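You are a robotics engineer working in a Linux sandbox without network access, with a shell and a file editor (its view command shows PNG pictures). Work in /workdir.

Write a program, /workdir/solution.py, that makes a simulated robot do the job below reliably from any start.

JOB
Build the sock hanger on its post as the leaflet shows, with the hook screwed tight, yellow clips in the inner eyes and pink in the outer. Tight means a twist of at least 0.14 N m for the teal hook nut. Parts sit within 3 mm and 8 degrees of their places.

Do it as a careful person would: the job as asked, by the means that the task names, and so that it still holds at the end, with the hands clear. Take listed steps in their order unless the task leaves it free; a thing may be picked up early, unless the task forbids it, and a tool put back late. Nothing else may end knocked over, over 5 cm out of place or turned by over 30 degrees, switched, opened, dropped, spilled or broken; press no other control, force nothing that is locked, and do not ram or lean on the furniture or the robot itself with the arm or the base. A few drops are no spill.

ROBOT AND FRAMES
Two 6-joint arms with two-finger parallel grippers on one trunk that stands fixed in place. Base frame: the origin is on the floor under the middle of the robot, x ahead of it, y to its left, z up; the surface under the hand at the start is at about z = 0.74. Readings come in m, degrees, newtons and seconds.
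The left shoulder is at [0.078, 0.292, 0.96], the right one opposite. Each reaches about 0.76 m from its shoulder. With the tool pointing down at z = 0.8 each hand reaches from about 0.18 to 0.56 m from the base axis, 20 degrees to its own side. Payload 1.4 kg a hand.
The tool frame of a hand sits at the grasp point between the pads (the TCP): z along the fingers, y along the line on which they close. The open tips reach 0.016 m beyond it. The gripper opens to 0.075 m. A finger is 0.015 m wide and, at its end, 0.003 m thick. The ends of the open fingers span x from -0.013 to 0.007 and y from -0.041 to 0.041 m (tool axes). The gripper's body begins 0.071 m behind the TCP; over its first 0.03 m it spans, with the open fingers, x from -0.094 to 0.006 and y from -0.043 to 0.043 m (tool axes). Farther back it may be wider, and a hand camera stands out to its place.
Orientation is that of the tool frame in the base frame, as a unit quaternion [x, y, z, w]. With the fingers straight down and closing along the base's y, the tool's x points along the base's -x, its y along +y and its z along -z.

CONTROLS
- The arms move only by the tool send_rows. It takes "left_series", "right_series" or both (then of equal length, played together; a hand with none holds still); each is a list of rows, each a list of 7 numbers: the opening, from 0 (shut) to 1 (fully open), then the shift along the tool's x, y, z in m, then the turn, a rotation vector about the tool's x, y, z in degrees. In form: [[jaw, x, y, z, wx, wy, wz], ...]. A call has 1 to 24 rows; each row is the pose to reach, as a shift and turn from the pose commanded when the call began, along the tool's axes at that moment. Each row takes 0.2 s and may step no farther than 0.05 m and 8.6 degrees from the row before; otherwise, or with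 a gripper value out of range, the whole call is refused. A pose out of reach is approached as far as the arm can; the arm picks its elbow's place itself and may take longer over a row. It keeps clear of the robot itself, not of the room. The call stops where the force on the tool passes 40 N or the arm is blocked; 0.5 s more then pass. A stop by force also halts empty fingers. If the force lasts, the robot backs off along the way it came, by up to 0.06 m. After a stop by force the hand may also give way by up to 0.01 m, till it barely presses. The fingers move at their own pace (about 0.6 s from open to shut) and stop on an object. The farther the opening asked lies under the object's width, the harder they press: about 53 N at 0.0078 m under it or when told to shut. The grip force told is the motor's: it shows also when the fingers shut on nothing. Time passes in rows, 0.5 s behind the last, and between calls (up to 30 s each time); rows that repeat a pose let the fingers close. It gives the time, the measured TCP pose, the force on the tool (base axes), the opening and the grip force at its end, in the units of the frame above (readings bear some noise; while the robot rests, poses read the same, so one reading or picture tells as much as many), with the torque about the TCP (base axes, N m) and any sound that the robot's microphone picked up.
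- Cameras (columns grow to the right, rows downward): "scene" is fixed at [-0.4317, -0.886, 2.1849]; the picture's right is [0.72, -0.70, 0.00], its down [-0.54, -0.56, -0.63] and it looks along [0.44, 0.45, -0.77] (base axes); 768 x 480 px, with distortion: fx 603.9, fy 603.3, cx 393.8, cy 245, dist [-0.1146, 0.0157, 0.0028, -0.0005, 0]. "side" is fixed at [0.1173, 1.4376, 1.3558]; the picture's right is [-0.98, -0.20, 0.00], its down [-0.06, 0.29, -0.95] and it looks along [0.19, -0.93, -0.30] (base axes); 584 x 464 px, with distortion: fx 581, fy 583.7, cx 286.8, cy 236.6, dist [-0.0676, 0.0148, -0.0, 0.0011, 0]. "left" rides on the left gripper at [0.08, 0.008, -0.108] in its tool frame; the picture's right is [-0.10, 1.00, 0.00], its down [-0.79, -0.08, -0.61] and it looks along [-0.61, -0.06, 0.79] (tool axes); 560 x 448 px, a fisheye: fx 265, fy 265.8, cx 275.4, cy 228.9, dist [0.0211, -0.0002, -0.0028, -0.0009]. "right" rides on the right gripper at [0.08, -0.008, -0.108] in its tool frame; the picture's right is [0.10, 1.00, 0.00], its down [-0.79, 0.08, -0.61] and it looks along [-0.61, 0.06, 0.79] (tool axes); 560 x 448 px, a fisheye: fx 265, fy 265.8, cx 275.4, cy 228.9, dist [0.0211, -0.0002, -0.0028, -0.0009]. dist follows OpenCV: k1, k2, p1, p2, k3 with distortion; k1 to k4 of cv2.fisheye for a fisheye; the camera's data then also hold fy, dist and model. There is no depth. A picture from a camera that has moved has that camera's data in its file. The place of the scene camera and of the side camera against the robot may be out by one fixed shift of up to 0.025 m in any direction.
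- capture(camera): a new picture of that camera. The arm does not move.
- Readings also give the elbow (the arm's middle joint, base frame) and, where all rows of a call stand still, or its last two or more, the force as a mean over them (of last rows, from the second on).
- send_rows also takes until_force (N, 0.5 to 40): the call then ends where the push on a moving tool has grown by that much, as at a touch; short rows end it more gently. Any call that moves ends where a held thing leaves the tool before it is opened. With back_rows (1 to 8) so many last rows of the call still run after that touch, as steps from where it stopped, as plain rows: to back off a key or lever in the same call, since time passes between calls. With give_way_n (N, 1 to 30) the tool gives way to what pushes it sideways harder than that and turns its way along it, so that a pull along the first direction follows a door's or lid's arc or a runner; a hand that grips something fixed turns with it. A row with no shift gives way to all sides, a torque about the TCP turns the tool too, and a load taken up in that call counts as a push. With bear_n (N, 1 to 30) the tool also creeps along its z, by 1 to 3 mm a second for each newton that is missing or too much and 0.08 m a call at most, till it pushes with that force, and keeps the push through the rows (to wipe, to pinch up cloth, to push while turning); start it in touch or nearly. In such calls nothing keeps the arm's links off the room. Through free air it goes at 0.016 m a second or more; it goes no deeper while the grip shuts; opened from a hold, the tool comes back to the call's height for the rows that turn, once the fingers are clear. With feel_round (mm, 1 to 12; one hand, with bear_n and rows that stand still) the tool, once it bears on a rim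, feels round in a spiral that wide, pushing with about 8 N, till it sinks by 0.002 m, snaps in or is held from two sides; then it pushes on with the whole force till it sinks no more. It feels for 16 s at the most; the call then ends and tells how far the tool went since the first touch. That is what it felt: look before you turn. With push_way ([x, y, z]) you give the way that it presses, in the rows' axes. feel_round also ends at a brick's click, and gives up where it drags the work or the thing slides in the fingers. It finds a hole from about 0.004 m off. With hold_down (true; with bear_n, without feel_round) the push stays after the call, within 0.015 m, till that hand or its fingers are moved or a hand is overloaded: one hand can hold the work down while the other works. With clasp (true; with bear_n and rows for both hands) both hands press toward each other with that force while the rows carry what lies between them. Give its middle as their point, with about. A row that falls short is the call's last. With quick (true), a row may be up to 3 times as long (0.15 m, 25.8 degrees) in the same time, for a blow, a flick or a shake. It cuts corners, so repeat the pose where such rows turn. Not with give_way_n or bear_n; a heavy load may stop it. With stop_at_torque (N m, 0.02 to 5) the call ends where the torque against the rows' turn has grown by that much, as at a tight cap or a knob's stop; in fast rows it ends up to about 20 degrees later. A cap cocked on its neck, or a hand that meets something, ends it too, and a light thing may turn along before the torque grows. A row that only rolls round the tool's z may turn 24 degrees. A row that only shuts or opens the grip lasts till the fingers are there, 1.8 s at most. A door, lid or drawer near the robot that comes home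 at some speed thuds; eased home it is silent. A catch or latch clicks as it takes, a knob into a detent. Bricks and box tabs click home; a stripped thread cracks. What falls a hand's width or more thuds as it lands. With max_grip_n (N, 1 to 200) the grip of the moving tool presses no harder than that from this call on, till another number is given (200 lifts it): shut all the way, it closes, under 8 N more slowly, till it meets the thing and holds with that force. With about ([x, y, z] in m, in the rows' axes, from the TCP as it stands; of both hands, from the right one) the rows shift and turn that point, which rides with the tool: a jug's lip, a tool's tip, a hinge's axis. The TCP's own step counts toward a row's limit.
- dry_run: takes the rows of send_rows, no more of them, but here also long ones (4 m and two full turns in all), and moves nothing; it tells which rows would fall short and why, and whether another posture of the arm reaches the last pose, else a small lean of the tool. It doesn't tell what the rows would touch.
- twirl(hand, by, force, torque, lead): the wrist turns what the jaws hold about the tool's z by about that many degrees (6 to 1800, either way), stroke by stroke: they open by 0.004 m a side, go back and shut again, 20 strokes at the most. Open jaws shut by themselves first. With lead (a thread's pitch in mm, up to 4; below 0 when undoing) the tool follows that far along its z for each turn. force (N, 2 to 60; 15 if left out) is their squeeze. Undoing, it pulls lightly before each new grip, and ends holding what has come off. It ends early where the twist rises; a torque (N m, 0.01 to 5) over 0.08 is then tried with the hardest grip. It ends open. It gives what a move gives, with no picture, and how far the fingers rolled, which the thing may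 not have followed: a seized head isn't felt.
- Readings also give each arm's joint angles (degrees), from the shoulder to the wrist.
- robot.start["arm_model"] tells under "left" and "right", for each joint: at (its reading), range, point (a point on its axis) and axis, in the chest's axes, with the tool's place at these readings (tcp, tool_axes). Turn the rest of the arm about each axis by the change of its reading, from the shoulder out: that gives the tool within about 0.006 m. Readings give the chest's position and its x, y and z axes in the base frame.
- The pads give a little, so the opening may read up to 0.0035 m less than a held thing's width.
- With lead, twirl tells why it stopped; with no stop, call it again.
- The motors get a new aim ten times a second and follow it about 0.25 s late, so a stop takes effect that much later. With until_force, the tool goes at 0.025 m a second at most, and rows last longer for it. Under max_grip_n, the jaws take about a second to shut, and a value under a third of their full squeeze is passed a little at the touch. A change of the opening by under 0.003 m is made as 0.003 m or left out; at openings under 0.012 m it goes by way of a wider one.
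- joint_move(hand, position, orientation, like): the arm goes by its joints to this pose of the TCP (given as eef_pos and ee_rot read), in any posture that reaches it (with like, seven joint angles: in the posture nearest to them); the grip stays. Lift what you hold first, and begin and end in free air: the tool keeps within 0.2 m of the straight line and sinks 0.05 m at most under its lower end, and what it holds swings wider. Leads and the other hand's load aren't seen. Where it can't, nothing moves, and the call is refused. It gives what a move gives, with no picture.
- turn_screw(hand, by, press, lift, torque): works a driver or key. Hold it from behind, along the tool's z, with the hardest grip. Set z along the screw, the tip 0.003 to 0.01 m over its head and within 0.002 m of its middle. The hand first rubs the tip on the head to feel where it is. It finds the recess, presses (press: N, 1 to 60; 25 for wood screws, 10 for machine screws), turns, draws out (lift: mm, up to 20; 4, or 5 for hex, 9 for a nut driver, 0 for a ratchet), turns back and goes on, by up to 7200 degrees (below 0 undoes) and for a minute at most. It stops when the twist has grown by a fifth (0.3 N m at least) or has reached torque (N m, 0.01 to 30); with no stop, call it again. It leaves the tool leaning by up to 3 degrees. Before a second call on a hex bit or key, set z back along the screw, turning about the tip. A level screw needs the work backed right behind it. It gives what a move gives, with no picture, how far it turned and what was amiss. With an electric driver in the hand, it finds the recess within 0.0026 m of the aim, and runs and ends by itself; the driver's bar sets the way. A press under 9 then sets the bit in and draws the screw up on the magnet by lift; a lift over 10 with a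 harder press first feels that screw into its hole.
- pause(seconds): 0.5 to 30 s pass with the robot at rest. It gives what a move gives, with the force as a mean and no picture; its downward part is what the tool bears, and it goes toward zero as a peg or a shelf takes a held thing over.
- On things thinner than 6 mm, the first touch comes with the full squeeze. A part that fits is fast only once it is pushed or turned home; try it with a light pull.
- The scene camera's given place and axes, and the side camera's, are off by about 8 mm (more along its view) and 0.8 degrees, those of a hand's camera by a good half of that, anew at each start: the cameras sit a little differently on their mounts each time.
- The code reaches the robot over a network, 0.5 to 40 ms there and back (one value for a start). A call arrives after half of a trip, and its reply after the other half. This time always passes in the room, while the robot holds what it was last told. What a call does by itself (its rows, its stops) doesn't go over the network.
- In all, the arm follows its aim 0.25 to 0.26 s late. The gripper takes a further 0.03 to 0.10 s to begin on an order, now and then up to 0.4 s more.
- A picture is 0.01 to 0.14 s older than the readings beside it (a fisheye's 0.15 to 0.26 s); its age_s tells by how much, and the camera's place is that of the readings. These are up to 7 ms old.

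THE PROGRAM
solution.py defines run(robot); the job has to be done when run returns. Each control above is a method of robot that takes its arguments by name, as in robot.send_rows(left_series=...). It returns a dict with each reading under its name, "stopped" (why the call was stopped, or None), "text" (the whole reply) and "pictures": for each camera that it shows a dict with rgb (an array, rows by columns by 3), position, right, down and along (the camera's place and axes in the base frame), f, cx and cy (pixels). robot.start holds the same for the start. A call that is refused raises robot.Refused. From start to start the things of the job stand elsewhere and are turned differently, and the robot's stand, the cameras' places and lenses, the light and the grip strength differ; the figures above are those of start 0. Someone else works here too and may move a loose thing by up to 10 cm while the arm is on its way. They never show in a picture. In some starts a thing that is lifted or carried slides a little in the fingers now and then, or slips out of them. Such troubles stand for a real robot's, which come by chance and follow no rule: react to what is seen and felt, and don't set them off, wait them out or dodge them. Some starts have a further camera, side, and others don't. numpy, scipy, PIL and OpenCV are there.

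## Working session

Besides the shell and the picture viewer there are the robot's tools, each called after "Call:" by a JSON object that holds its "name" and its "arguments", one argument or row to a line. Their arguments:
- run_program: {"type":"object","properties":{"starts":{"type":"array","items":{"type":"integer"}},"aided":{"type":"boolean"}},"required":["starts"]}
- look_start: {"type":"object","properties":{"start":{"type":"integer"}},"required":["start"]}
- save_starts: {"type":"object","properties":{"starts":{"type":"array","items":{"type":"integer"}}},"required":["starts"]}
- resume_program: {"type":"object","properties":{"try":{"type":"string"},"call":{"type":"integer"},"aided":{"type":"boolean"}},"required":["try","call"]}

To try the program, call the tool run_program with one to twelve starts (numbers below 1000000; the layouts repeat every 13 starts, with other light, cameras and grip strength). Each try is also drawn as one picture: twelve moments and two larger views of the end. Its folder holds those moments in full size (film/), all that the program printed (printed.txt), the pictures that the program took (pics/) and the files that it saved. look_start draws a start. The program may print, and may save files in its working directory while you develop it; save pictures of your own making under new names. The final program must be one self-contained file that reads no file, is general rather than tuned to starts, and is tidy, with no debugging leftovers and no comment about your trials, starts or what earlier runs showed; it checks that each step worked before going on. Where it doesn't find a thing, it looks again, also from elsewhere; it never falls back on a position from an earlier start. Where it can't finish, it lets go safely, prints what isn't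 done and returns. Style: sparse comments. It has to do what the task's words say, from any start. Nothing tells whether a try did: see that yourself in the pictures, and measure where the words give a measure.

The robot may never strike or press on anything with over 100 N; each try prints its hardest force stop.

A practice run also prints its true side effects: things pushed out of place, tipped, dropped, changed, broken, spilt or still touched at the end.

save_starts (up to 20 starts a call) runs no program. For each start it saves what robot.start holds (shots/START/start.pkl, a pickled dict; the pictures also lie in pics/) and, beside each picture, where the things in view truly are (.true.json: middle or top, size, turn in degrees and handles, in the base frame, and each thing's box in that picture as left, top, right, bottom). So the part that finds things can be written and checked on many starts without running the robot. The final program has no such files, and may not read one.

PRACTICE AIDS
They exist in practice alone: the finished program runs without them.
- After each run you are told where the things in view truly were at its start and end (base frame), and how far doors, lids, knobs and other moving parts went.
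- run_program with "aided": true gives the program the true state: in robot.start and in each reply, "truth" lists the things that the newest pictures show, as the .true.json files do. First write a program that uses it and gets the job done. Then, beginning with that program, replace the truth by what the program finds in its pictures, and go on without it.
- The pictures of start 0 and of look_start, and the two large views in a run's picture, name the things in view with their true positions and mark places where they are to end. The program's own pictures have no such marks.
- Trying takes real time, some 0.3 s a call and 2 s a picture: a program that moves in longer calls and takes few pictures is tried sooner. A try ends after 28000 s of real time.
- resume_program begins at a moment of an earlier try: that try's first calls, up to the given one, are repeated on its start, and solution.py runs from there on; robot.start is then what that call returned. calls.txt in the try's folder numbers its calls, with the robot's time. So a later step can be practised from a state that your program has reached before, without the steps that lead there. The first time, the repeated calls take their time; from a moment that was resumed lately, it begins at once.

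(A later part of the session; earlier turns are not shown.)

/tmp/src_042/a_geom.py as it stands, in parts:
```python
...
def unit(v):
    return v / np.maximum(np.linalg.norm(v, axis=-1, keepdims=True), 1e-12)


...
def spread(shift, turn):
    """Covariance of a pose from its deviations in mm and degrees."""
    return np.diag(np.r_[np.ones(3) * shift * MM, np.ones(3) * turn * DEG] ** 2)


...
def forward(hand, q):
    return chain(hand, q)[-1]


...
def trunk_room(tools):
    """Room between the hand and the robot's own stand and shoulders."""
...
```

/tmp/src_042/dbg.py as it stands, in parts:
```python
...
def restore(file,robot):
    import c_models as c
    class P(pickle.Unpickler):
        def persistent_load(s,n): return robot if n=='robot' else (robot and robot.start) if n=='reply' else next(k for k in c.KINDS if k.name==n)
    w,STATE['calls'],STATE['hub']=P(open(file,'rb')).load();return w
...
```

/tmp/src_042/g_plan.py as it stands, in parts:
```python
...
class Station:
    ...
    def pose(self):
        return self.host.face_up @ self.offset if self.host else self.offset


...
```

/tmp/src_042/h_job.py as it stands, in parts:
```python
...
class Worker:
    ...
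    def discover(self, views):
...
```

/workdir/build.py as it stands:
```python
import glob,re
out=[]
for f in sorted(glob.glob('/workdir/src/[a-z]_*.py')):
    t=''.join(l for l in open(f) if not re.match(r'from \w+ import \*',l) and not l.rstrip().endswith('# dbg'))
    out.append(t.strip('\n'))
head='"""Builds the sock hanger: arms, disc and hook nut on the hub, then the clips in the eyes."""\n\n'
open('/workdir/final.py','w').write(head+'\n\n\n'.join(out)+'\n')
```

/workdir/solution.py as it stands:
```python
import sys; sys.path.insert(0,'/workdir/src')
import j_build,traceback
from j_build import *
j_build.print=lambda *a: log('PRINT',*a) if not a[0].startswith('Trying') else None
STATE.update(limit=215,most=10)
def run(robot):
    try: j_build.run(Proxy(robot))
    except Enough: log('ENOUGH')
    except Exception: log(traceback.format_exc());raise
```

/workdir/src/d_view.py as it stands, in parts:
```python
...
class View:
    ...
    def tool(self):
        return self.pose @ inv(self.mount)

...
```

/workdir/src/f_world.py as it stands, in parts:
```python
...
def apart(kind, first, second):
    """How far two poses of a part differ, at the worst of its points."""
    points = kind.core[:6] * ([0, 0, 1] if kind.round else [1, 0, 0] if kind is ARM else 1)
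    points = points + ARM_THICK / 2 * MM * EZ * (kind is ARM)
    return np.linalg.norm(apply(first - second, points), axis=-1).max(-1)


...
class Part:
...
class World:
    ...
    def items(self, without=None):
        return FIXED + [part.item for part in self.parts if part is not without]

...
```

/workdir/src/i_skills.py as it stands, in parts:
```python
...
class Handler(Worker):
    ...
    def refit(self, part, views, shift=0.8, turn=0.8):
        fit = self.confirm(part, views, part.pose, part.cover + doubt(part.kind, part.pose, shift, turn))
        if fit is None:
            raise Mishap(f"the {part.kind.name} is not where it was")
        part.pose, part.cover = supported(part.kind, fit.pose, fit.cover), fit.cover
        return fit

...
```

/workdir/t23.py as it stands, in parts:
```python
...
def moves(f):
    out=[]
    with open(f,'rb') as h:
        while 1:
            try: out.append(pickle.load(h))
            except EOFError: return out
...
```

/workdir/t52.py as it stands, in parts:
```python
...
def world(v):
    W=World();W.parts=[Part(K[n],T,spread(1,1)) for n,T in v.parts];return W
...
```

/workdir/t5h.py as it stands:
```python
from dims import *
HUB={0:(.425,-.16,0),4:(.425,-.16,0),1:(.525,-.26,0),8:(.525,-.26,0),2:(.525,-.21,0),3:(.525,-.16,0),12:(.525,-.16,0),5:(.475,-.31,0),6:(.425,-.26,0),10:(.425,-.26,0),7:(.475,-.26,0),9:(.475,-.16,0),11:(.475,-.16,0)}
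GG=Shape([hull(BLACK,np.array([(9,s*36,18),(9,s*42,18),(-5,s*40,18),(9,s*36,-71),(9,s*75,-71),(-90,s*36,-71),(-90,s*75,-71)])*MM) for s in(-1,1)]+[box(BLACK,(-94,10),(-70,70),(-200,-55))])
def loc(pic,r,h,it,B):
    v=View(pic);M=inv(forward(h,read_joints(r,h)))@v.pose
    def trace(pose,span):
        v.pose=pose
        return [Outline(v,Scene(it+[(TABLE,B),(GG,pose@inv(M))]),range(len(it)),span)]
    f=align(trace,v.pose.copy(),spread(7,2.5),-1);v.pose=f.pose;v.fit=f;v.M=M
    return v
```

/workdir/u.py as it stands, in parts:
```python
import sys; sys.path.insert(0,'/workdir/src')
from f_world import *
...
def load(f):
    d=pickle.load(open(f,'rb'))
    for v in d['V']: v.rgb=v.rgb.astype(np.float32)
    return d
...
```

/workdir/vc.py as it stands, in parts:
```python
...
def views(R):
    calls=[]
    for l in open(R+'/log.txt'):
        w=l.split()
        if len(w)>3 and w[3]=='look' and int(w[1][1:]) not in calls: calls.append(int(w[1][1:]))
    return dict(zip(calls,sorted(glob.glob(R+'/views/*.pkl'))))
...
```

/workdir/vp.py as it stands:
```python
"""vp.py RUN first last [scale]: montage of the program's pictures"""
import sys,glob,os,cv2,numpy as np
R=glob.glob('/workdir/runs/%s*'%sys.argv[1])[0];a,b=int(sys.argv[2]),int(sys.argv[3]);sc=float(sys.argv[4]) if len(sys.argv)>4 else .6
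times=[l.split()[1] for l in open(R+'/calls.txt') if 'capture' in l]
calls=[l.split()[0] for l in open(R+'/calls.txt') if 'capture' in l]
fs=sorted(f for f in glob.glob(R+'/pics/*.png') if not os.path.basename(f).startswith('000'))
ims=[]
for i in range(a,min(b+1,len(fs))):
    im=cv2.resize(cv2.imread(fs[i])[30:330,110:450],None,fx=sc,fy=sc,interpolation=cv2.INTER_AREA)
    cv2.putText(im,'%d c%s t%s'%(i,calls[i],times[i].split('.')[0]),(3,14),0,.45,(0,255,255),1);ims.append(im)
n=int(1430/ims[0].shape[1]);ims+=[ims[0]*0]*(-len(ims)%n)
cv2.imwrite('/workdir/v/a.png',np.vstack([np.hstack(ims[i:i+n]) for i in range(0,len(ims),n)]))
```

```bash
cd /workdir; sed -n '/^--- 121 /,/^--- 123 /p' runs/043_start3012/replies.txt | grep -v -E "^left|chest|elbow" | cut -c1-260; sed -n 118,124p runs/043_start3012/calls.txt; python3 - <<'EOF'
from u import *
from j_build import *
f=open('runs/043_start3012/moves.pkl','rb')
while 1:
    try: c,hand,start,path,before,aim,q,lead,way,free=pickle.load(f)
    except EOFError: break
    if c in (120,121,123):
        T=forward(hand,np.r_[start[None],path,q[None]])
        print(c,(trunk_room(T)/MM).round());print((T[:,:3,3]/MM).round());print((np.r_[start[None],path,q[None]]/DEG).round())
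EOF
```

```text
--- 121 send_rows {} 
 t: 212.8
right_eef_pos: [0.2746, -0.4132, 0.8402]
right_ee_rot: [0.948, 0.245, 0.196, -0.061]
right_contact_force: [-0.4, -1.4, -1.3]
right_torque: [-0.05, -0.05, 0.0]
right_width: 0.0198
right_grip_force: 54.5
right_joint angles: [-54.0, 0.8, 0.0, 147.0, 30.2, 66.3, 97.5]
right hand out of reach, approached as far as the arm can: row 4 (row 4: the arm would meet the robot's body; short by 0.017 m and 0.0 degrees)
right joints allow a turn about the tool's z of: [0.0, -230.0]
--- 122 joint_move {'hand': 'right', 'position': [0.27458179364399565, -0.41323031024696666, 0.840192278023395], 'like': [-54.0, 0.8, 0.0, 147.0, 30.2, 66.3, 97.5], 'orientation': [0.9474040290680903, 0.24471089083132458, 0.19712423056513498, -0.06069780340500
 t: 213.5
right_eef_pos: [0.2743, -0.4141, 0.8402]
right_ee_rot: [0.948, 0.244, 0.197, -0.06]
right_contact_force: [-0.4, 0.5, 0.2]
right_torque: [0.01, -0.02, -0.01]
right_width: 0.0198
right_grip_force: 54.0
right_joint angles: [-54.1, 0.8, 0.0, 147.0, 30.2, 66.3, 97.4]
--- 123 send_rows {} 
118 209.1 s send_rows
119 209.1 s capture
120 211.5 s send_rows
121 212.8 s send_rows
122 213.5 s joint_move
123 215.0 s send_rows
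124 220.3 s send_rows
120 [40. 37. 29. 22. 19. 19.]
[[ 296. -421.  799.]
 [ 293. -425.  800.]
 [ 285. -434.  802.]
 [ 277. -443.  805.]
 [ 273. -447.  806.]
 [ 273. -446.  806.]]
[[-51.  14. 146.  17. -24. 101.]
 [-52.  14. 145.  18. -24.  99.]
 [-55.  14. 144.  20. -24.  96.]
 [-58.  14. 143.  23. -24.  93.]
 [-59.  14. 143.  24. -24.  91.]
 [-59.  14. 143.  24. -24.  91.]]
121 [19. 19. 19. 19. 20. 21. 22. 19.]
[[ 273. -446.  806.]
 [ 274. -441.  812.]
 [ 275. -427.  826.]
 [ 275. -413.  839.]
 [ 274. -398.  851.]
 [ 271. -383.  861.]
 [ 270. -378.  864.]
 [ 275. -413.  840.]]
[[-59.  14. 143.  24. -24.  91.]
 [-58.  12. 143.  25. -24.  92.]
 [-56.   7. 145.  28. -24.  95.]
 [-54.   1. 147.  30. -24.  97.]
 [-52.  -4. 149.  33. -24. 100.]
 [-49. -10. 150.  36. -24. 102.]
 [-49. -11. 151.  37. -24. 103.]
 [-54.   1. 147.  30. -24.  97.]]
123 [19. 20. 23. 26. 27.]
[[ 274. -414.  840.]
 [ 275. -414.  848.]
 [ 275. -414.  858.]
 [ 274. -414.  865.]
 [ 275. -414.  866.]]
[[-54.   1. 147.  30. -24.  97.]
 [-54.  -1. 146.  32. -24.  97.]
 [-54.  -2. 145.  36. -24.  97.]
 [-54.  -4. 144.  38. -24.  97.]
 [-54.  -4. 144.  38. -24.  97.]]
```

```bash
cd /workdir; cat > t97.py <<'EOF'
"""discover on the stored survey views; refits of racked clips on all views near the hand"""
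from u import *
import h_job,i_skills
from j_build import *
from vc import views
h_job.log=i_skills.log=lambda *a:None
for R in sys.argv[1:]:
    R='runs/'+R
    cps=sorted(int(os.path.basename(f)[:-4]) for f in glob.glob(R+'/cp/*.pkl'))
    w=restore(R+'/cp/%d.pkl'%cps[0],None);old=w.world.parts;w.world.parts=[]
    V=[];allv=views(R)
    def get(f):
        v=pickle.load(open(f,'rb'));v.rgb=v.rgb.astype(np.float32);return v
    V=[get(f) for c,f in allv.items() if c<=cps[0]][2:10]
    w.world.parts=[p for p in old if p.kind not in CLIPS]
    w.discover([v for v in V if v.placed])
    d=[min(apart(p.kind,p.pose,o.pose) for o in old if o.kind is p.kind)/MM for p in w.world.parts if p.kind in CLIPS]
    errs=[];lost=0
    for c,f in allv.items():
        if c<=cps[0]: continue
        v=get(f);w.world.parts=[Part(next(x for x in KINDS if x.name==n),p,spread(.5,1)) for n,p in v.parts]
        p=min(w.world.parts,key=lambda p:np.linalg.norm(p.pose[:3,3]-v.tool[:3,3]),default=None)
        if p is None or p.kind not in CLIPS or v.width<26*MM or np.linalg.norm(p.pose[:3,3]-v.tool[:3,3])>60*MM or p.pose[2,2]<.9: continue
        seats=np.concatenate([p.kind.stows,PLACES[p.kind]]);seat=seats[np.linalg.norm((seats-p.pose)[:,:3,3],axis=1).argmin()]
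        if np.linalg.norm((seat-p.pose)[:3,3])>5*MM: continue
        endon=abs(unit(p.pose[:3,3]-v.pose[:3,3])[2])>.94
        if not endon: continue
        try: w.refit(p,[v]);errs.append(np.linalg.norm((p.pose-seat)[:2,3])/MM)
        except Mishap: lost+=1
    print(R,len(d),'max %.1f'%max(d),'| end-on refits',len(errs),'lost',lost,np.percentile(errs or [0],[50,90,100]).round(2),flush=True)
EOF
export OMP_NUM_THREADS=1; RUNS="039_start2006 039_start2007 039_start2008 039_start2010 039_start2014 040_start2015 040_start2016 040_start2026 030_start181 028_start164"
mkdir -p /tmp/old/workdir; sed 's#/workdir/src#/tmp/src_042#' u.py > /tmp/old/u.py; cp t97.py vc.py mont.py /tmp/old/
(timeout 560 python3 t97.py $RUNS > /tmp/a.txt 2>&1 & timeout 560 python3 /tmp/old/t97.py $RUNS > /tmp/b.txt 2>&1; wait); cat /tmp/a.txt; echo old; cat /tmp/b.txt
```

```text
runs/039_start2006 8 max 107.4 | end-on refits 4 lost 0 [1.54 1.69 1.7 ]
runs/039_start2007 8 max 0.2 | end-on refits 6 lost 0 [0.59 2.06 3.27]
runs/039_start2008 8 max 0.3 | end-on refits 3 lost 0 [0.59 0.69 0.72]
runs/039_start2010 8 max 0.9 | end-on refits 1 lost 0 [0.67 0.67 0.67]
runs/039_start2014 8 max 0.4 | end-on refits 0 lost 0 [0. 0. 0.]
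runs/040_start2015 8 max 0.5 | end-on refits 0 lost 0 [0. 0. 0.]
runs/040_start2016 8 max 2.7 | end-on refits 0 lost 0 [0. 0. 0.]
runs/040_start2026 8 max 0.7 | end-on refits 4 lost 0 [1.35 1.6  1.68]
runs/030_start181 8 max 1.2 | end-on refits 0 lost 0 [0. 0. 0.]
runs/028_start164 8 max 0.1 | end-on refits 0 lost 0 [0. 0. 0.]
old
runs/039_start2006 8 max 107.4 | end-on refits 4 lost 0 [1.55 1.7  1.74]
runs/039_start2007 8 max 0.0 | end-on refits 6 lost 0 [0.88 2.38 3.79]
runs/039_start2008 8 max 0.1 | end-on refits 3 lost 0 [1.32 2.48 2.76]
runs/039_start2010 8 max 0.0 | end-on refits 1 lost 0 [1.29 1.29 1.29]
runs/039_start2014 8 max 0.0 | end-on refits 0 lost 0 [0. 0. 0.]
runs/040_start2015 8 max 0.0 | end-on refits 0 lost 0 [0. 0. 0.]
runs/040_start2016 8 max 3.8 | end-on refits 0 lost 0 [0. 0. 0.]
runs/040_start2026 8 max 0.7 | end-on refits 4 lost 0 [1.08 1.47 1.6 ]
runs/030_start181 8 max 0.0 | end-on refits 0 lost 0 [0. 0. 0.]
runs/028_start164 8 max 0.0 | end-on refits 0 lost 0 [0. 0. 0.]
```

```bash
cd /workdir; python3 build.py; cp final.py solution.py; cp final.py /tmp/final_044.py; cp -r src /tmp/src_044; grep -n "environ\|import os" final.py; (OMP_NUM_THREADS=1 timeout 570 python3 mock.py 7 /workdir/final.py 2>&1 | grep -v "MOCK hit" | tail -5)
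```

```text
The sock hanger is built.
mock: sim 733 s, 539 calls, real 199 s
```

Call:
{"name": "run_program", "arguments": {
  "starts": [3025,3014,3006,3005]
}}

```text
start 3025: the program ran to its end; ended at 1484 s after 989 calls; force stops 0; side effects: none; picture: runs/044_start3025/film.png
truly, at the start (base frame, m): teal hanger arm middle [0.4, 0.21, 0.764], turned 0.0 degrees; yellow sock clip middle [0.38, -0.365, 0.794], turned -90.0 degrees; pink sock clip middle [0.355, -0.422, 0.757], turned -127.0 degrees; teal hanger arm middle [0.4, 0.153, 0.764], turned 0.0 degrees; yellow sock clip middle [0.38, -0.473, 0.794], turned -90.0 degrees; pink sock clip middle [0.38, -0.527, 0.794], turned -90.0 degrees; teal hanger arm middle [0.4, 0.096, 0.764], turned 0.0 degrees; yellow sock clip middle [0.454, -0.409, 0.757], turned 50.0 degrees; pink sock clip middle [0.49, -0.365, 0.794], turned -90.0 degrees; teal hanger arm middle [0.4, 0.039, 0.764], turned 0.0 degrees; yellow sock clip middle [0.49, -0.527, 0.794], turned -90.0 degrees; pink sock clip middle [0.49, -0.473, 0.794], turned -90.0 degrees; white clamp disc middle [0.54, 0.075, 0.761], turned -90.0 degrees; teal hook nut middle [0.52, 0.222, 0.759], turned 121.0 degrees; hanger hub middle [0.475, -0.16, 0.82], turned -90.0 degrees; brown work board middle [0.455, -0.16, 0.778], turned -90.0 degrees
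truly, at the end (base frame, m): teal hanger arm middle [0.417, -0.217, 0.822], turned -134.0 degrees; yellow sock clip middle [0.42, -0.108, 0.804], turned 112.0 degrees; pink sock clip middle [0.377, -0.067, 0.804], turned 41.0 degrees; teal hanger arm middle [0.416, -0.105, 0.822], turned 136.0 degrees; yellow sock clip middle [0.42, -0.213, 0.804], turned 48.0 degrees; pink sock clip middle [0.57, -0.067, 0.804], turned -131.0 degrees; teal hanger arm middle [0.53, -0.105, 0.822], turned 44.0 degrees; yellow sock clip middle [0.526, -0.213, 0.804], turned 29.0 degrees; pink sock clip middle [0.379, -0.257, 0.804], turned 73.0 degrees; teal hanger arm middle [0.529, -0.217, 0.822], turned -44.0 degrees; yellow sock clip middle [0.527, -0.109, 0.804], turned -69.0 degrees; pink sock clip middle [0.569, -0.255, 0.804], turned 7.0 degrees; white clamp disc middle [0.473, -0.161, 0.831], turned -118.0 degrees; teal hook nut middle [0.473, -0.161, 0.875], turned 147.0 degrees; yellow duster middle [0.47, -0.907, 0.979], its own corners [[0.463, -0.807, 0.892], [0.456, -1.001, 0.898], [0.487, -0.996, 0.898], [0.471, -0.807, 0.905]], 8% lying open
truly, parts that move: teal gift box lid flap turns from 90 (shut) to 0 (open) degrees: 0 at the start, 0 to 0 on the way, 0 at the end
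Trying again: the hand was held up.
Trying again: the hanger arm did not go in.
Trying again: the hanger arm did not go in.
Trying again: the hanger arm was not caught.
Trying again: the hand was held up.
Trying again: the hand was held up.
Trying again: the pink clip slipped out.
The sock hanger is built.

start 3014: the program ran to its end; ended at 1115 s after 740 calls; force stops 0; side effects: none; picture: runs/044_start3014/film.png
truly, at the start (base frame, m): teal hanger arm middle [0.4, 0.21, 0.764], turned 0.0 degrees; yellow sock clip middle [0.38, -0.365, 0.794], turned -90.0 degrees; pink sock clip middle [0.409, -0.419, 0.757], turned -107.0 degrees; teal hanger arm middle [0.4, 0.153, 0.764], turned 0.0 degrees; yellow sock clip middle [0.38, -0.473, 0.794], turned -90.0 degrees; pink sock clip middle [0.38, -0.527, 0.794], turned -90.0 degrees; teal hanger arm middle [0.4, 0.096, 0.764], turned 0.0 degrees; yellow sock clip middle [0.49, -0.419, 0.794], turned -90.0 degrees; pink sock clip middle [0.49, -0.365, 0.794], turned -90.0 degrees; teal hanger arm middle [0.4, 0.039, 0.764], turned 0.0 degrees; yellow sock clip middle [0.49, -0.527, 0.794], turned -90.0 degrees; pink sock clip middle [0.49, -0.473, 0.794], turned -90.0 degrees; white clamp disc middle [0.54, 0.075, 0.761], turned -90.0 degrees; teal hook nut middle [0.621, 0.209, 0.752], turned -13.0 degrees; hanger hub middle [0.475, -0.16, 0.82], turned -90.0 degrees; brown work board middle [0.455, -0.16, 0.778], turned -90.0 degrees
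truly, at the end (base frame, m): teal hanger arm middle [0.418, -0.103, 0.822], turned 135.0 degrees; yellow sock clip middle [0.422, -0.106, 0.804], turned 81.0 degrees; pink sock clip middle [0.379, -0.063, 0.804], turned 126.0 degrees; teal hanger arm middle [0.417, -0.215, 0.822], turned -136.0 degrees; yellow sock clip middle [0.42, -0.212, 0.804], turned 147.0 degrees; pink sock clip middle [0.57, -0.254, 0.804], turned -67.0 degrees; teal hanger arm middle [0.531, -0.103, 0.822], turned 45.0 degrees; yellow sock clip middle [0.528, -0.212, 0.804], turned -66.0 degrees; pink sock clip middle [0.378, -0.253, 0.804], turned 59.0 degrees; teal hanger arm middle [0.531, -0.216, 0.822], turned -44.0 degrees; yellow sock clip middle [0.528, -0.107, 0.804], turned -95.0 degrees; pink sock clip middle [0.569, -0.065, 0.804], turned -121.0 degrees; white clamp disc middle [0.474, -0.16, 0.831], turned -126.0 degrees; teal hook nut middle [0.474, -0.16, 0.875], turned 156.0 degrees; yellow duster middle [0.47, -0.907, 0.979], its own corners [[0.463, -0.806, 0.892], [0.457, -1.0, 0.898], [0.488, -0.996, 0.898], [0.472, -0.807, 0.905]], 8% lying open
truly, parts that move: teal gift box lid flap turns from 90 (shut) to 0 (open) degrees: 0 at the start, 0 to 0 on the way, 0 at the end
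Trying again: the hook nut is not where it was.
The sock hanger is built.

start 3006: the program ran to its end; ended at 2647 s after 1394 calls; force stops 0; side effects: none; picture: runs/044_start3006/film.png
truly, at the start (base frame, m): teal hanger arm middle [0.45, 0.21, 0.764], turned 0.0 degrees; yellow sock clip middle [0.451, -0.363, 0.757], turned 149.0 degrees; pink sock clip middle [0.43, -0.419, 0.794], turned -90.0 degrees; teal hanger arm middle [0.45, 0.153, 0.764], turned 0.0 degrees; yellow sock clip middle [0.43, -0.473, 0.794], turned -90.0 degrees; pink sock clip middle [0.455, -0.523, 0.757], turned 167.0 degrees; teal hanger arm middle [0.45, 0.096, 0.764], turned 0.0 degrees; yellow sock clip middle [0.54, -0.419, 0.794], turned -90.0 degrees; pink sock clip middle [0.564, -0.342, 0.757], turned -15.0 degrees; teal hanger arm middle [0.45, 0.039, 0.764], turned 0.0 degrees; yellow sock clip middle [0.54, -0.527, 0.794], turned -90.0 degrees; pink sock clip middle [0.54, -0.473, 0.794], turned -90.0 degrees; white clamp disc middle [0.59, 0.075, 0.761], turned -90.0 degrees; teal hook nut middle [0.628, 0.169, 0.759], turned -55.0 degrees; hanger hub middle [0.525, -0.16, 0.82], turned -90.0 degrees; brown work board middle [0.505, -0.16, 0.778], turned -90.0 degrees
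truly, at the end (base frame, m): teal hanger arm middle [0.514, -0.197, 0.754], turned -29.0 degrees; yellow sock clip middle [0.43, -0.365, 0.794], turned 21.0 degrees; pink sock clip middle [0.43, -0.419, 0.794], turned -90.0 degrees; teal hanger arm middle [0.397, -0.12, 0.754], turned -161.0 degrees; yellow sock clip middle [0.429, -0.473, 0.794], turned -90.0 degrees; pink sock clip middle [0.43, -0.528, 0.794], turned 25.0 degrees; teal hanger arm middle [0.462, -0.021, 0.765], turned 107.0 degrees; yellow sock clip middle [0.54, -0.419, 0.794], turned -90.0 degrees; pink sock clip middle [0.539, -0.366, 0.794], turned 29.0 degrees; teal hanger arm middle [0.55, -0.098, 0.754], turned -54.0 degrees; yellow sock clip middle [0.539, -0.527, 0.794], turned -90.0 degrees; pink sock clip middle [0.539, -0.473, 0.794], turned -90.0 degrees; white clamp disc middle [0.388, -0.004, 0.776], turned 122.0 degrees; teal hook nut middle [0.492, -0.008, 0.76], turned -144.0 degrees
Trying again: the hand was held up.
Trying again: the hook nut did not go in.
Trying again: the hook nut is not where it was.
Trying again: the hand was held up.
Trying again: the hook nut is not where it was.
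Trying again: the hook nut is not where it was.
Trying again: the hook nut is not where it was.
Trying again: the hook nut is not where it was.
Trying again: the hook nut is not where it was.
Trying again: the hook nut is not where it was.
Trying again: the hook nut did not go in.
Trying again: the hook nut is not where it was.
Trying again: the hook nut did not go in.
Trying again: the hook nut is not where it was.
Stopped: not every hook nut could be put in its place.
Not done: 1 hook nut(s) not in place; 4 yellow clip(s) not in place; 4 pink clip(s) not in place; hook not tight.

start 3005: the program ran to its end; ended at 1512 s after 985 calls; force stops 0; side effects: none; picture: runs/044_start3005/film.png
truly, at the start (base frame, m): teal hanger arm middle [0.45, 0.16, 0.764], turned 0.0 degrees; yellow sock clip middle [0.438, -0.308, 0.757], turned 117.0 degrees; pink sock clip middle [0.43, -0.469, 0.794], turned -90.0 degrees; teal hanger arm middle [0.45, 0.103, 0.764], turned 0.0 degrees; yellow sock clip middle [0.407, -0.511, 0.757], turned 28.0 degrees; pink sock clip middle [0.43, -0.577, 0.794], turned -90.0 degrees; teal hanger arm middle [0.45, 0.046, 0.764], turned 0.0 degrees; yellow sock clip middle [0.54, -0.469, 0.794], turned -90.0 degrees; pink sock clip middle [0.584, -0.417, 0.757], turned -55.0 degrees; teal hanger arm middle [0.45, -0.011, 0.764], turned 0.0 degrees; yellow sock clip middle [0.514, -0.576, 0.757], turned 134.0 degrees; pink sock clip middle [0.54, -0.523, 0.794], turned -90.0 degrees; white clamp disc middle [0.59, 0.025, 0.761], turned -90.0 degrees; teal hook nut middle [0.628, 0.137, 0.762], turned -60.0 degrees; hanger hub middle [0.525, -0.21, 0.82], turned -90.0 degrees; brown work board middle [0.505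, -0.21, 0.778], turned -90.0 degrees
truly, at the end (base frame, m): teal hanger arm middle [0.468, -0.267, 0.822], turned -135.0 degrees; yellow sock clip middle [0.472, -0.263, 0.804], turned 37.0 degrees; pink sock clip middle [0.429, -0.306, 0.804], turned -104.0 degrees; teal hanger arm middle [0.581, -0.268, 0.822], turned -45.0 degrees; yellow sock clip middle [0.473, -0.158, 0.804], turned 51.0 degrees; pink sock clip middle [0.431, -0.115, 0.804], turned -43.0 degrees; teal hanger arm middle [0.581, -0.154, 0.822], turned 46.0 degrees; yellow sock clip middle [0.577, -0.264, 0.804], turned -100.0 degrees; pink sock clip middle [0.62, -0.306, 0.804], turned 99.0 degrees; teal hanger arm middle [0.469, -0.154, 0.822], turned 135.0 degrees; yellow sock clip middle [0.578, -0.158, 0.804], turned 179.0 degrees; pink sock clip middle [0.62, -0.115, 0.804], turned -103.0 degrees; white clamp disc middle [0.525, -0.21, 0.831], turned -112.0 degrees; teal hook nut middle [0.525, -0.211, 0.875], turned 130.0 degrees
Trying again: the hand was held up.
The sock hanger is built.
```

View /workdir/runs/044_start3006/film.png

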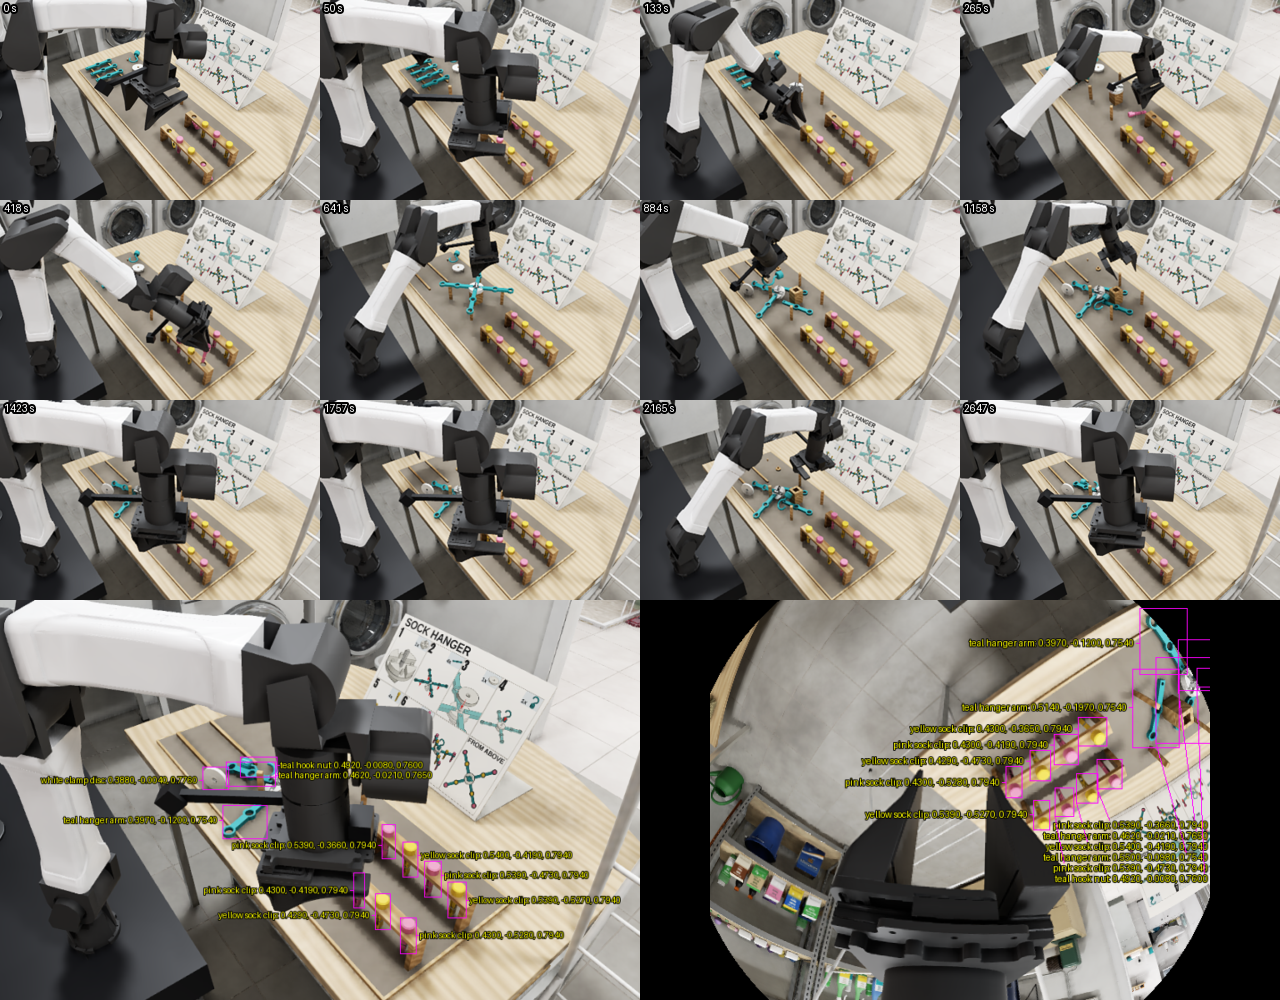

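```bash
cd /workdir; sed -i "s#^fs=sorted(f for f in glob.glob(R+'/pics/\*.png') if not os.path.basename(f).startswith('000'))#fs=sorted((f for f in glob.glob(R+'/pics/*.png') if not os.path.basename(f).startswith('000')),key=lambda f:int(os.path.basename(f).split('_')[0]))#" vp.py; grep -c capture runs/044_start3006/calls.txt; ls runs/044_start3006/pics/*.png | wc -l; grep -v -E "send_rows|capture" runs/044_start3006/calls.txt | tr '\n' ';' | cut -c1-1500
```

```text
504
508
531 851.1 s joint_move;615 1000.7 s joint_move;
```

```bash
cd /workdir; cat runs/044_start3006/printed.txt | head -60; wc -l src/*.py; cmp solution.py final.py && echo same
```

```text
Trying again: the hand was held up.
Trying again: the hook nut did not go in.
Trying again: the hook nut is not where it was.
Trying again: the hand was held up.
Trying again: the hook nut is not where it was.
Trying again: the hook nut is not where it was.
Trying again: the hook nut is not where it was.
Trying again: the hook nut is not where it was.
Trying again: the hook nut is not where it was.
Trying again: the hook nut is not where it was.
Trying again: the hook nut did not go in.
Trying again: the hook nut is not where it was.
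Trying again: the hook nut did not go in.
Trying again: the hook nut is not where it was.
Stopped: not every hook nut could be put in its place.
Not done: 1 hook nut(s) not in place; 4 yellow clip(s) not in place; 4 pink clip(s) not in place; hook not tight.
   185 src/a_geom.py
   162 src/b_solids.py
   136 src/c_models.py
   271 src/d_view.py
    65 src/dbg.py
   218 src/e_arm.py
   285 src/f_world.py
   470 src/g_plan.py
   146 src/h_job.py
   251 src/i_skills.py
   284 src/j_build.py
  2473 total
same
```

```bash
cd /workdir; cat src/j_build.py
```

```text
from i_skills import *


# ---------------------------------------------------------------- the job

TIGHT = 0.3
STROKE = 90 * DEG
ON_STUD = spread((0.3, 0.3, 1.5), (0.5, 0.5, 8))


def hook_grip(nut, turn, pitch, up=0.0):
    return tool_pose([0, 0, nut.pose[2, 3] + (RING_HEIGHT - 4) * MM + up], turn, pitch)


def roll(arm, nut, start, end, pitch, up=0.0, **options):
    shares = np.linspace(0, 1, 2 + int(abs(end - start) / (6 * DEG)))[1:]
    return arm.trace([hook_grip(nut, start + (end - start) * share, pitch, up) for share in shares], **options)


class Builder(Handler):
    def __init__(self, robot):
        super().__init__(robot)
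        self.tight, self.twists, self.stuck = False, [], 0

    def places(self, kind):
        if kind in CLIPS:
            return [Station(kind, EYES[kind], entries=ENTRIES[kind], host=host) for host in self.world.of(ARM) if self.seated(host)]
        return [Station(kind, pose, any_turn=kind is NUT, entries=ENTRIES[kind]) for pose in PLACES[kind]]

    def seated(self, part):
        kind = part.kind
        for pose in (station.pose @ twin for station in self.places(kind) for twin in kind.symmetries[:1 if kind.round else 2]):
            miss, axes = (part.pose - pose)[:3, 3] / MM, (part.pose * pose)[:3, :3].sum(0)
            if (np.hypot(*miss[:2]) < 3 + (kind is NUT) and abs(miss[2]) < 3 + THREAD * (kind is NUT)
                    and axes[0 if kind is ARM else 2:].min() > math.cos(7 * DEG)):
                return True
        return False

    def unseated(self, kind):
        return [part for part in self.world.of(kind) if not self.seated(part)]

    def carry(self, part, step):
        """Does one step; after a mishap it frees the hands and looks for the part again."""
        log("STEP", part.kind.name, show(part.pose), step.arm.hand, desc(step.tool), "c%.1f" % step.cost, step.target and show(step.target.pose))  # dbg
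        try:
            self.take(part, step)
            self.put(step.arm, step.target) if step.target else self.set_down(step.arm)
            if step.target and step.target.host and not self.seated(part):
                self.find_again(part)
        except Mishap as mishap:
            step.arm.spurned.append(step.tool)
            self.recover(mishap)
            self.find_again(step.target and step.target.host, part)
        checkpoint(self)  # dbg

    def find_again(self, *parts):
        for part in filter(None, parts):
            views = self.inspect(part.centre + AROUND_SPOT / 2, 2)
            try:
                self.refit(part, views, 2, 2)
            except Mishap:
                self.world.parts.remove(part)
                self.survey(part.centre)

    def advance(self, parts, goals):
        """Brings one of the parts a step nearer to a goal; if no hand gets at any, looks anew or draws the board nearer."""
        for plan in (lambda part: self.planner.first_step(part, goals(part)), self.planner.odd_step):
            steps = [(part, step) for part in parts for step in [plan(part)] if step]
            if steps:
                self.stuck = 0
                return self.carry(*min(steps, key=lambda pair: pair[1].cost))
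        self.stuck += 1
        log("STUCK", self.stuck, [show(part.pose) for part in parts])  # dbg
        if self.stuck > 6:
            raise Mishap("a part is lost or out of reach")
        if self.stuck % 2 == 0 and any(part.centre[1] < -0.1 for part in parts):
            return self.swing_to(SWING)
        parts = parts or self.unseated(ARM)
        self.world.parts = [part for part in self.world.parts if part not in parts]
        self.survey(parts[0].centre if parts else None)

    def swing_to(self, angle):
        for _ in range(2):
            try:
                if abs(angle - self.swung) > 2.5 * DEG:
                    self.swing_board(angle - self.swung)
            except Mishap as mishap:
                self.recover(mishap)

    def recover(self, mishap):
        print(f"Trying again: {mishap}.")
        log("MISHAP", mishap)  # dbg
        self.free_hands()

    def strays(self):
        return [part for kind in CLIPS for part in self.unseated(kind) if apart(kind, kind.stows, part.pose).min() > 6 * MM]

    def tidy(self):
        """Hangs stray clips in the racks while there is still room to turn them."""
        for _ in range(8 * len(self.strays())):
            if self.strays() and self.stuck < 4:
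                self.advance(self.strays(), self.planner.stows)
        self.swing_to(0)

    def install(self, kind):
        def goals(part):
            places = self.places(kind)
            return [places[i] for i in self.planner.vacant(part, [station.pose for station in places])]

        for _ in range(12 + 6 * kind.count):
            parts = self.unseated(kind)
            if not parts and not self.world.missing(kind):
                self.check([ARM, kind] if kind is OUTER_CLIP else [kind])
                if not self.unseated(kind) and not self.world.missing(kind):
                    return
            else:
                self.advance([part for part in parts if goals(part)], goals)
        raise Mishap(f"not every {kind.name} could be put in its place")

    def check(self, kinds):
        """Looks the hanger over from two sides."""
        parts = [part for kind in kinds for part in self.world.of(kind)]
        views = self.inspect(np.array([part.centre for part in self.world.parts if self.seated(part)]), 2, lowest=0.9)
        for part in parts:
            try:
                self.refit(part, views, (1.3, 1.3, 2), 1.5)
                truth(part)  # dbg
            except Mishap:
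                self.find_again(part)

    def watch_nut(self, arm, nut):
        nut.pose, nut.cover = placed(0, 0, nut.pose[2, 3] / MM, heading(nut.pose)), ON_STUD
        self.refit(nut, [self.look(arm)])
        truth(nut)  # dbg

    def grip_hook(self, arm, nut, turn, pitch):
        """Grips the hook by its faces at about that heading; gives the exact one."""
        self.watch_nut(arm, nut)
        turn += wrap(2 * (heading(nut.pose) - turn)) / 2
        self.reach(arm, hook_grip(nut, turn, pitch))
        arm.set_jaw(0)
        arm.grip = arm.width
        if not 3 * MM < arm.width < 10 * MM:
            raise Mishap("the hook was not caught")
        return turn

    def screw_stance(self, nut):
        """The hand, the middle heading and the pitch that leave the joints most room through a half turn."""
        def merit(stance):
            arm, middle, pitch = stance
            tools = hook_grip(nut, middle + np.linspace(-STROKE, STROKE + 8 * DEG, 9), pitch)
            return min(8 * DEG, *(slack(arm.calibration.joints(tool, arm.way)) for tool in tools),
                       *slack(arm.calibration.bent_joints(tools), TRUE_LIMITS)) + pitch / 10

        return max(((arm, math.atan2(*-arm.calibration.shoulder[1::-1, 3]) + lead * DEG, pitch * DEG)
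                    for arm in self.arms for lead in (0, -10, 10) for pitch in (10, 15, 20)), key=merit)

    def twist(self, back=1):
        """How far a recent torque reading lies over those of the freely running nut."""
        return self.twists[-back] - np.percentile(self.twists, 25) if len(self.twists) >= back else 0.0

    def stroke(self, arm, nut, turn, end, pitch):
        """Turns the gripped hook toward a heading, in short steps once it goes hard; gives the heading reached."""
        stops, stopped = 0, False
        while turn > end + 2 * DEG and not self.tight:
            hard = stopped or self.twist() > 0.08
            goal = max(end, turn - (8 if hard else 60) * DEG)
            stopped = not roll(arm, nut, turn, goal, pitch, -MM, free=False, stop_at_torque=1.0 if hard else 0.3)
            stops += stopped
            if stops > 6 or not arm.gripping:
                raise Mishap("the hook does not turn")
            if stopped:
                turn += wrap(heading(arm.tool) + math.pi - turn)
            else:
                self.twists.append(arm.reading("torque")[2])
                turn, self.tight = goal, self.twist() > TIGHT and self.twist(2) > 0.7 * TIGHT
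                log("  twist", round(turn / DEG), arm.reading("torque") * 100, "%.2f" % self.twist(), "%.1f" % ((arm.aim - arm.q)[5] / DEG))  # dbg
        return turn

    def skew(self):
        """How far the hanger is turned in the play of its post, judged by its outer clips."""
        spots = [clip.centre for clip in self.world.of(OUTER_CLIP) if self.seated(clip)]
        return sum(wrap(4 * (math.atan2(y, x) - SLOTS[0])) / 4 for x, y, _ in spots) / max(len(spots), 1)

    def centre(self, arm):
        """Turns the hanger by the gripped hook to the middle of its play."""
        parts, start, turn = [part for kind in [ARM] + CLIPS for part in self.world.of(kind) if self.seated(part)], arm.tool, 0.0
        for tries in range(4, -1, -1):
            self.world.fit_turn(parts, self.look(arm))
            log("centre %.2f %.2f" % (self.skew() / DEG, turn / DEG), hanger(), arm.reading("torque") * 100)  # dbg
            if abs(self.skew()) < 0.25 * DEG or not tries:
                return
            turn = np.clip(turn + self.skew(), -2 * HUB_PLAY, 2 * HUB_PLAY)
            arm.glide(start @ spin(EZ, turn), free=False)

    def turn_hook(self, nut):
        """Screws the hook down in half turns until the twist has grown enough; if it is tight already, centres the hanger."""
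        arm, middle, pitch = self.screw_stance(nut)
        log("screw", arm.hand, middle / DEG, pitch / DEG)  # dbg
        turn, least, arm.opening = middle, middle - STROKE + 12 * DEG, 64 * MM
        self.park(self.arms[arm is self.arms[0]])
        arm.set_jaw(arm.opening)
        self.travel(arm, arm.calibration.joints(hook_grip(nut, middle, pitch, 50 * MM), arm.way))
        self.watch_nut(arm, nut)
        self.reach(arm, hook_grip(nut, middle, pitch))
        for _ in range(16):
            start = least + (heading(nut.pose) - least) % math.pi
            roll(arm, nut, turn, start, pitch)
            turn = self.grip_hook(arm, nut, start, pitch)
            hold = inv(arm.tool) @ nut.pose
            if self.tight:
                self.centre(arm)
            else:
                turn = self.stroke(arm, nut, turn, middle - STROKE, pitch)
            nut.pose = arm.tool @ hold
            arm.relax()
            arm.set_jaw(arm.opening)
            if self.tight:
                break
        roll(arm, nut, turn, middle, pitch)
        self.reach(arm, hook_grip(nut, middle, pitch, 50 * MM))
        self.watch_nut(arm, nut)

    def try_hook(self):
        for nut in self.world.of(NUT):
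            try:
                self.turn_hook(nut)
            except Mishap as mishap:
                self.recover(mishap)
                self.find_again(nut)
        checkpoint(self)  # dbg

    def tighten(self):
        for attempt in range(5):
            if attempt == 2:
                self.swing_to(SWING)
            self.install(NUT)
            self.try_hook()
            self.tight &= any(self.seated(nut) and nut.pose[2, 3] < (NUT_SEAT + 2.5) * MM for nut in self.world.of(NUT))
            if self.tight:
                self.swing_to(0)
                return self.check([ARM])
        raise Mishap("the hook nut could not be screwed tight")

    def build(self):
        self.wake()
        self.survey()
        checkpoint(self)  # dbg
        self.assemble()

    def assemble(self):
        self.tidy()
        self.install(ARM)
        self.install(DISC)
        self.tighten()
        for _ in range(4):
            for kind in CLIPS:
                if self.unseated(kind) or self.world.missing(kind):
                    self.install(kind)
            log("SKEW %.2f" % (self.skew() / DEG), hanger())  # dbg
            if abs(self.skew()) > 0.5 * DEG:
                self.try_hook()
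            self.swing_to(0)
            self.check(KINDS)
            log("FINAL %.2f" % (self.skew() / DEG), hanger())  # dbg
            if not self.undone() and abs(self.skew()) < 0.8 * DEG:
                return

    def undone(self):
        counts = {kind: len(self.unseated(kind)) + self.world.missing(kind) for kind in KINDS}
        return [f"{count} {kind.name}(s) not in place" for kind, count in counts.items() if count] + ["hook not tight"] * (not self.tight)


def run(robot):
    builder = Builder(robot)
    try:
        builder.build()
    except (Mishap, robot.Refused) as mishap:
        print(f"Stopped: {mishap}.")
        builder.free_hands()
    for arm in builder.arms:
        with contextlib.suppress(Mishap, robot.Refused):
            builder.park(arm)
    print("Not done: " + "; ".join(builder.undone()) + "." if builder.undone() else "The sock hanger is built.")
```

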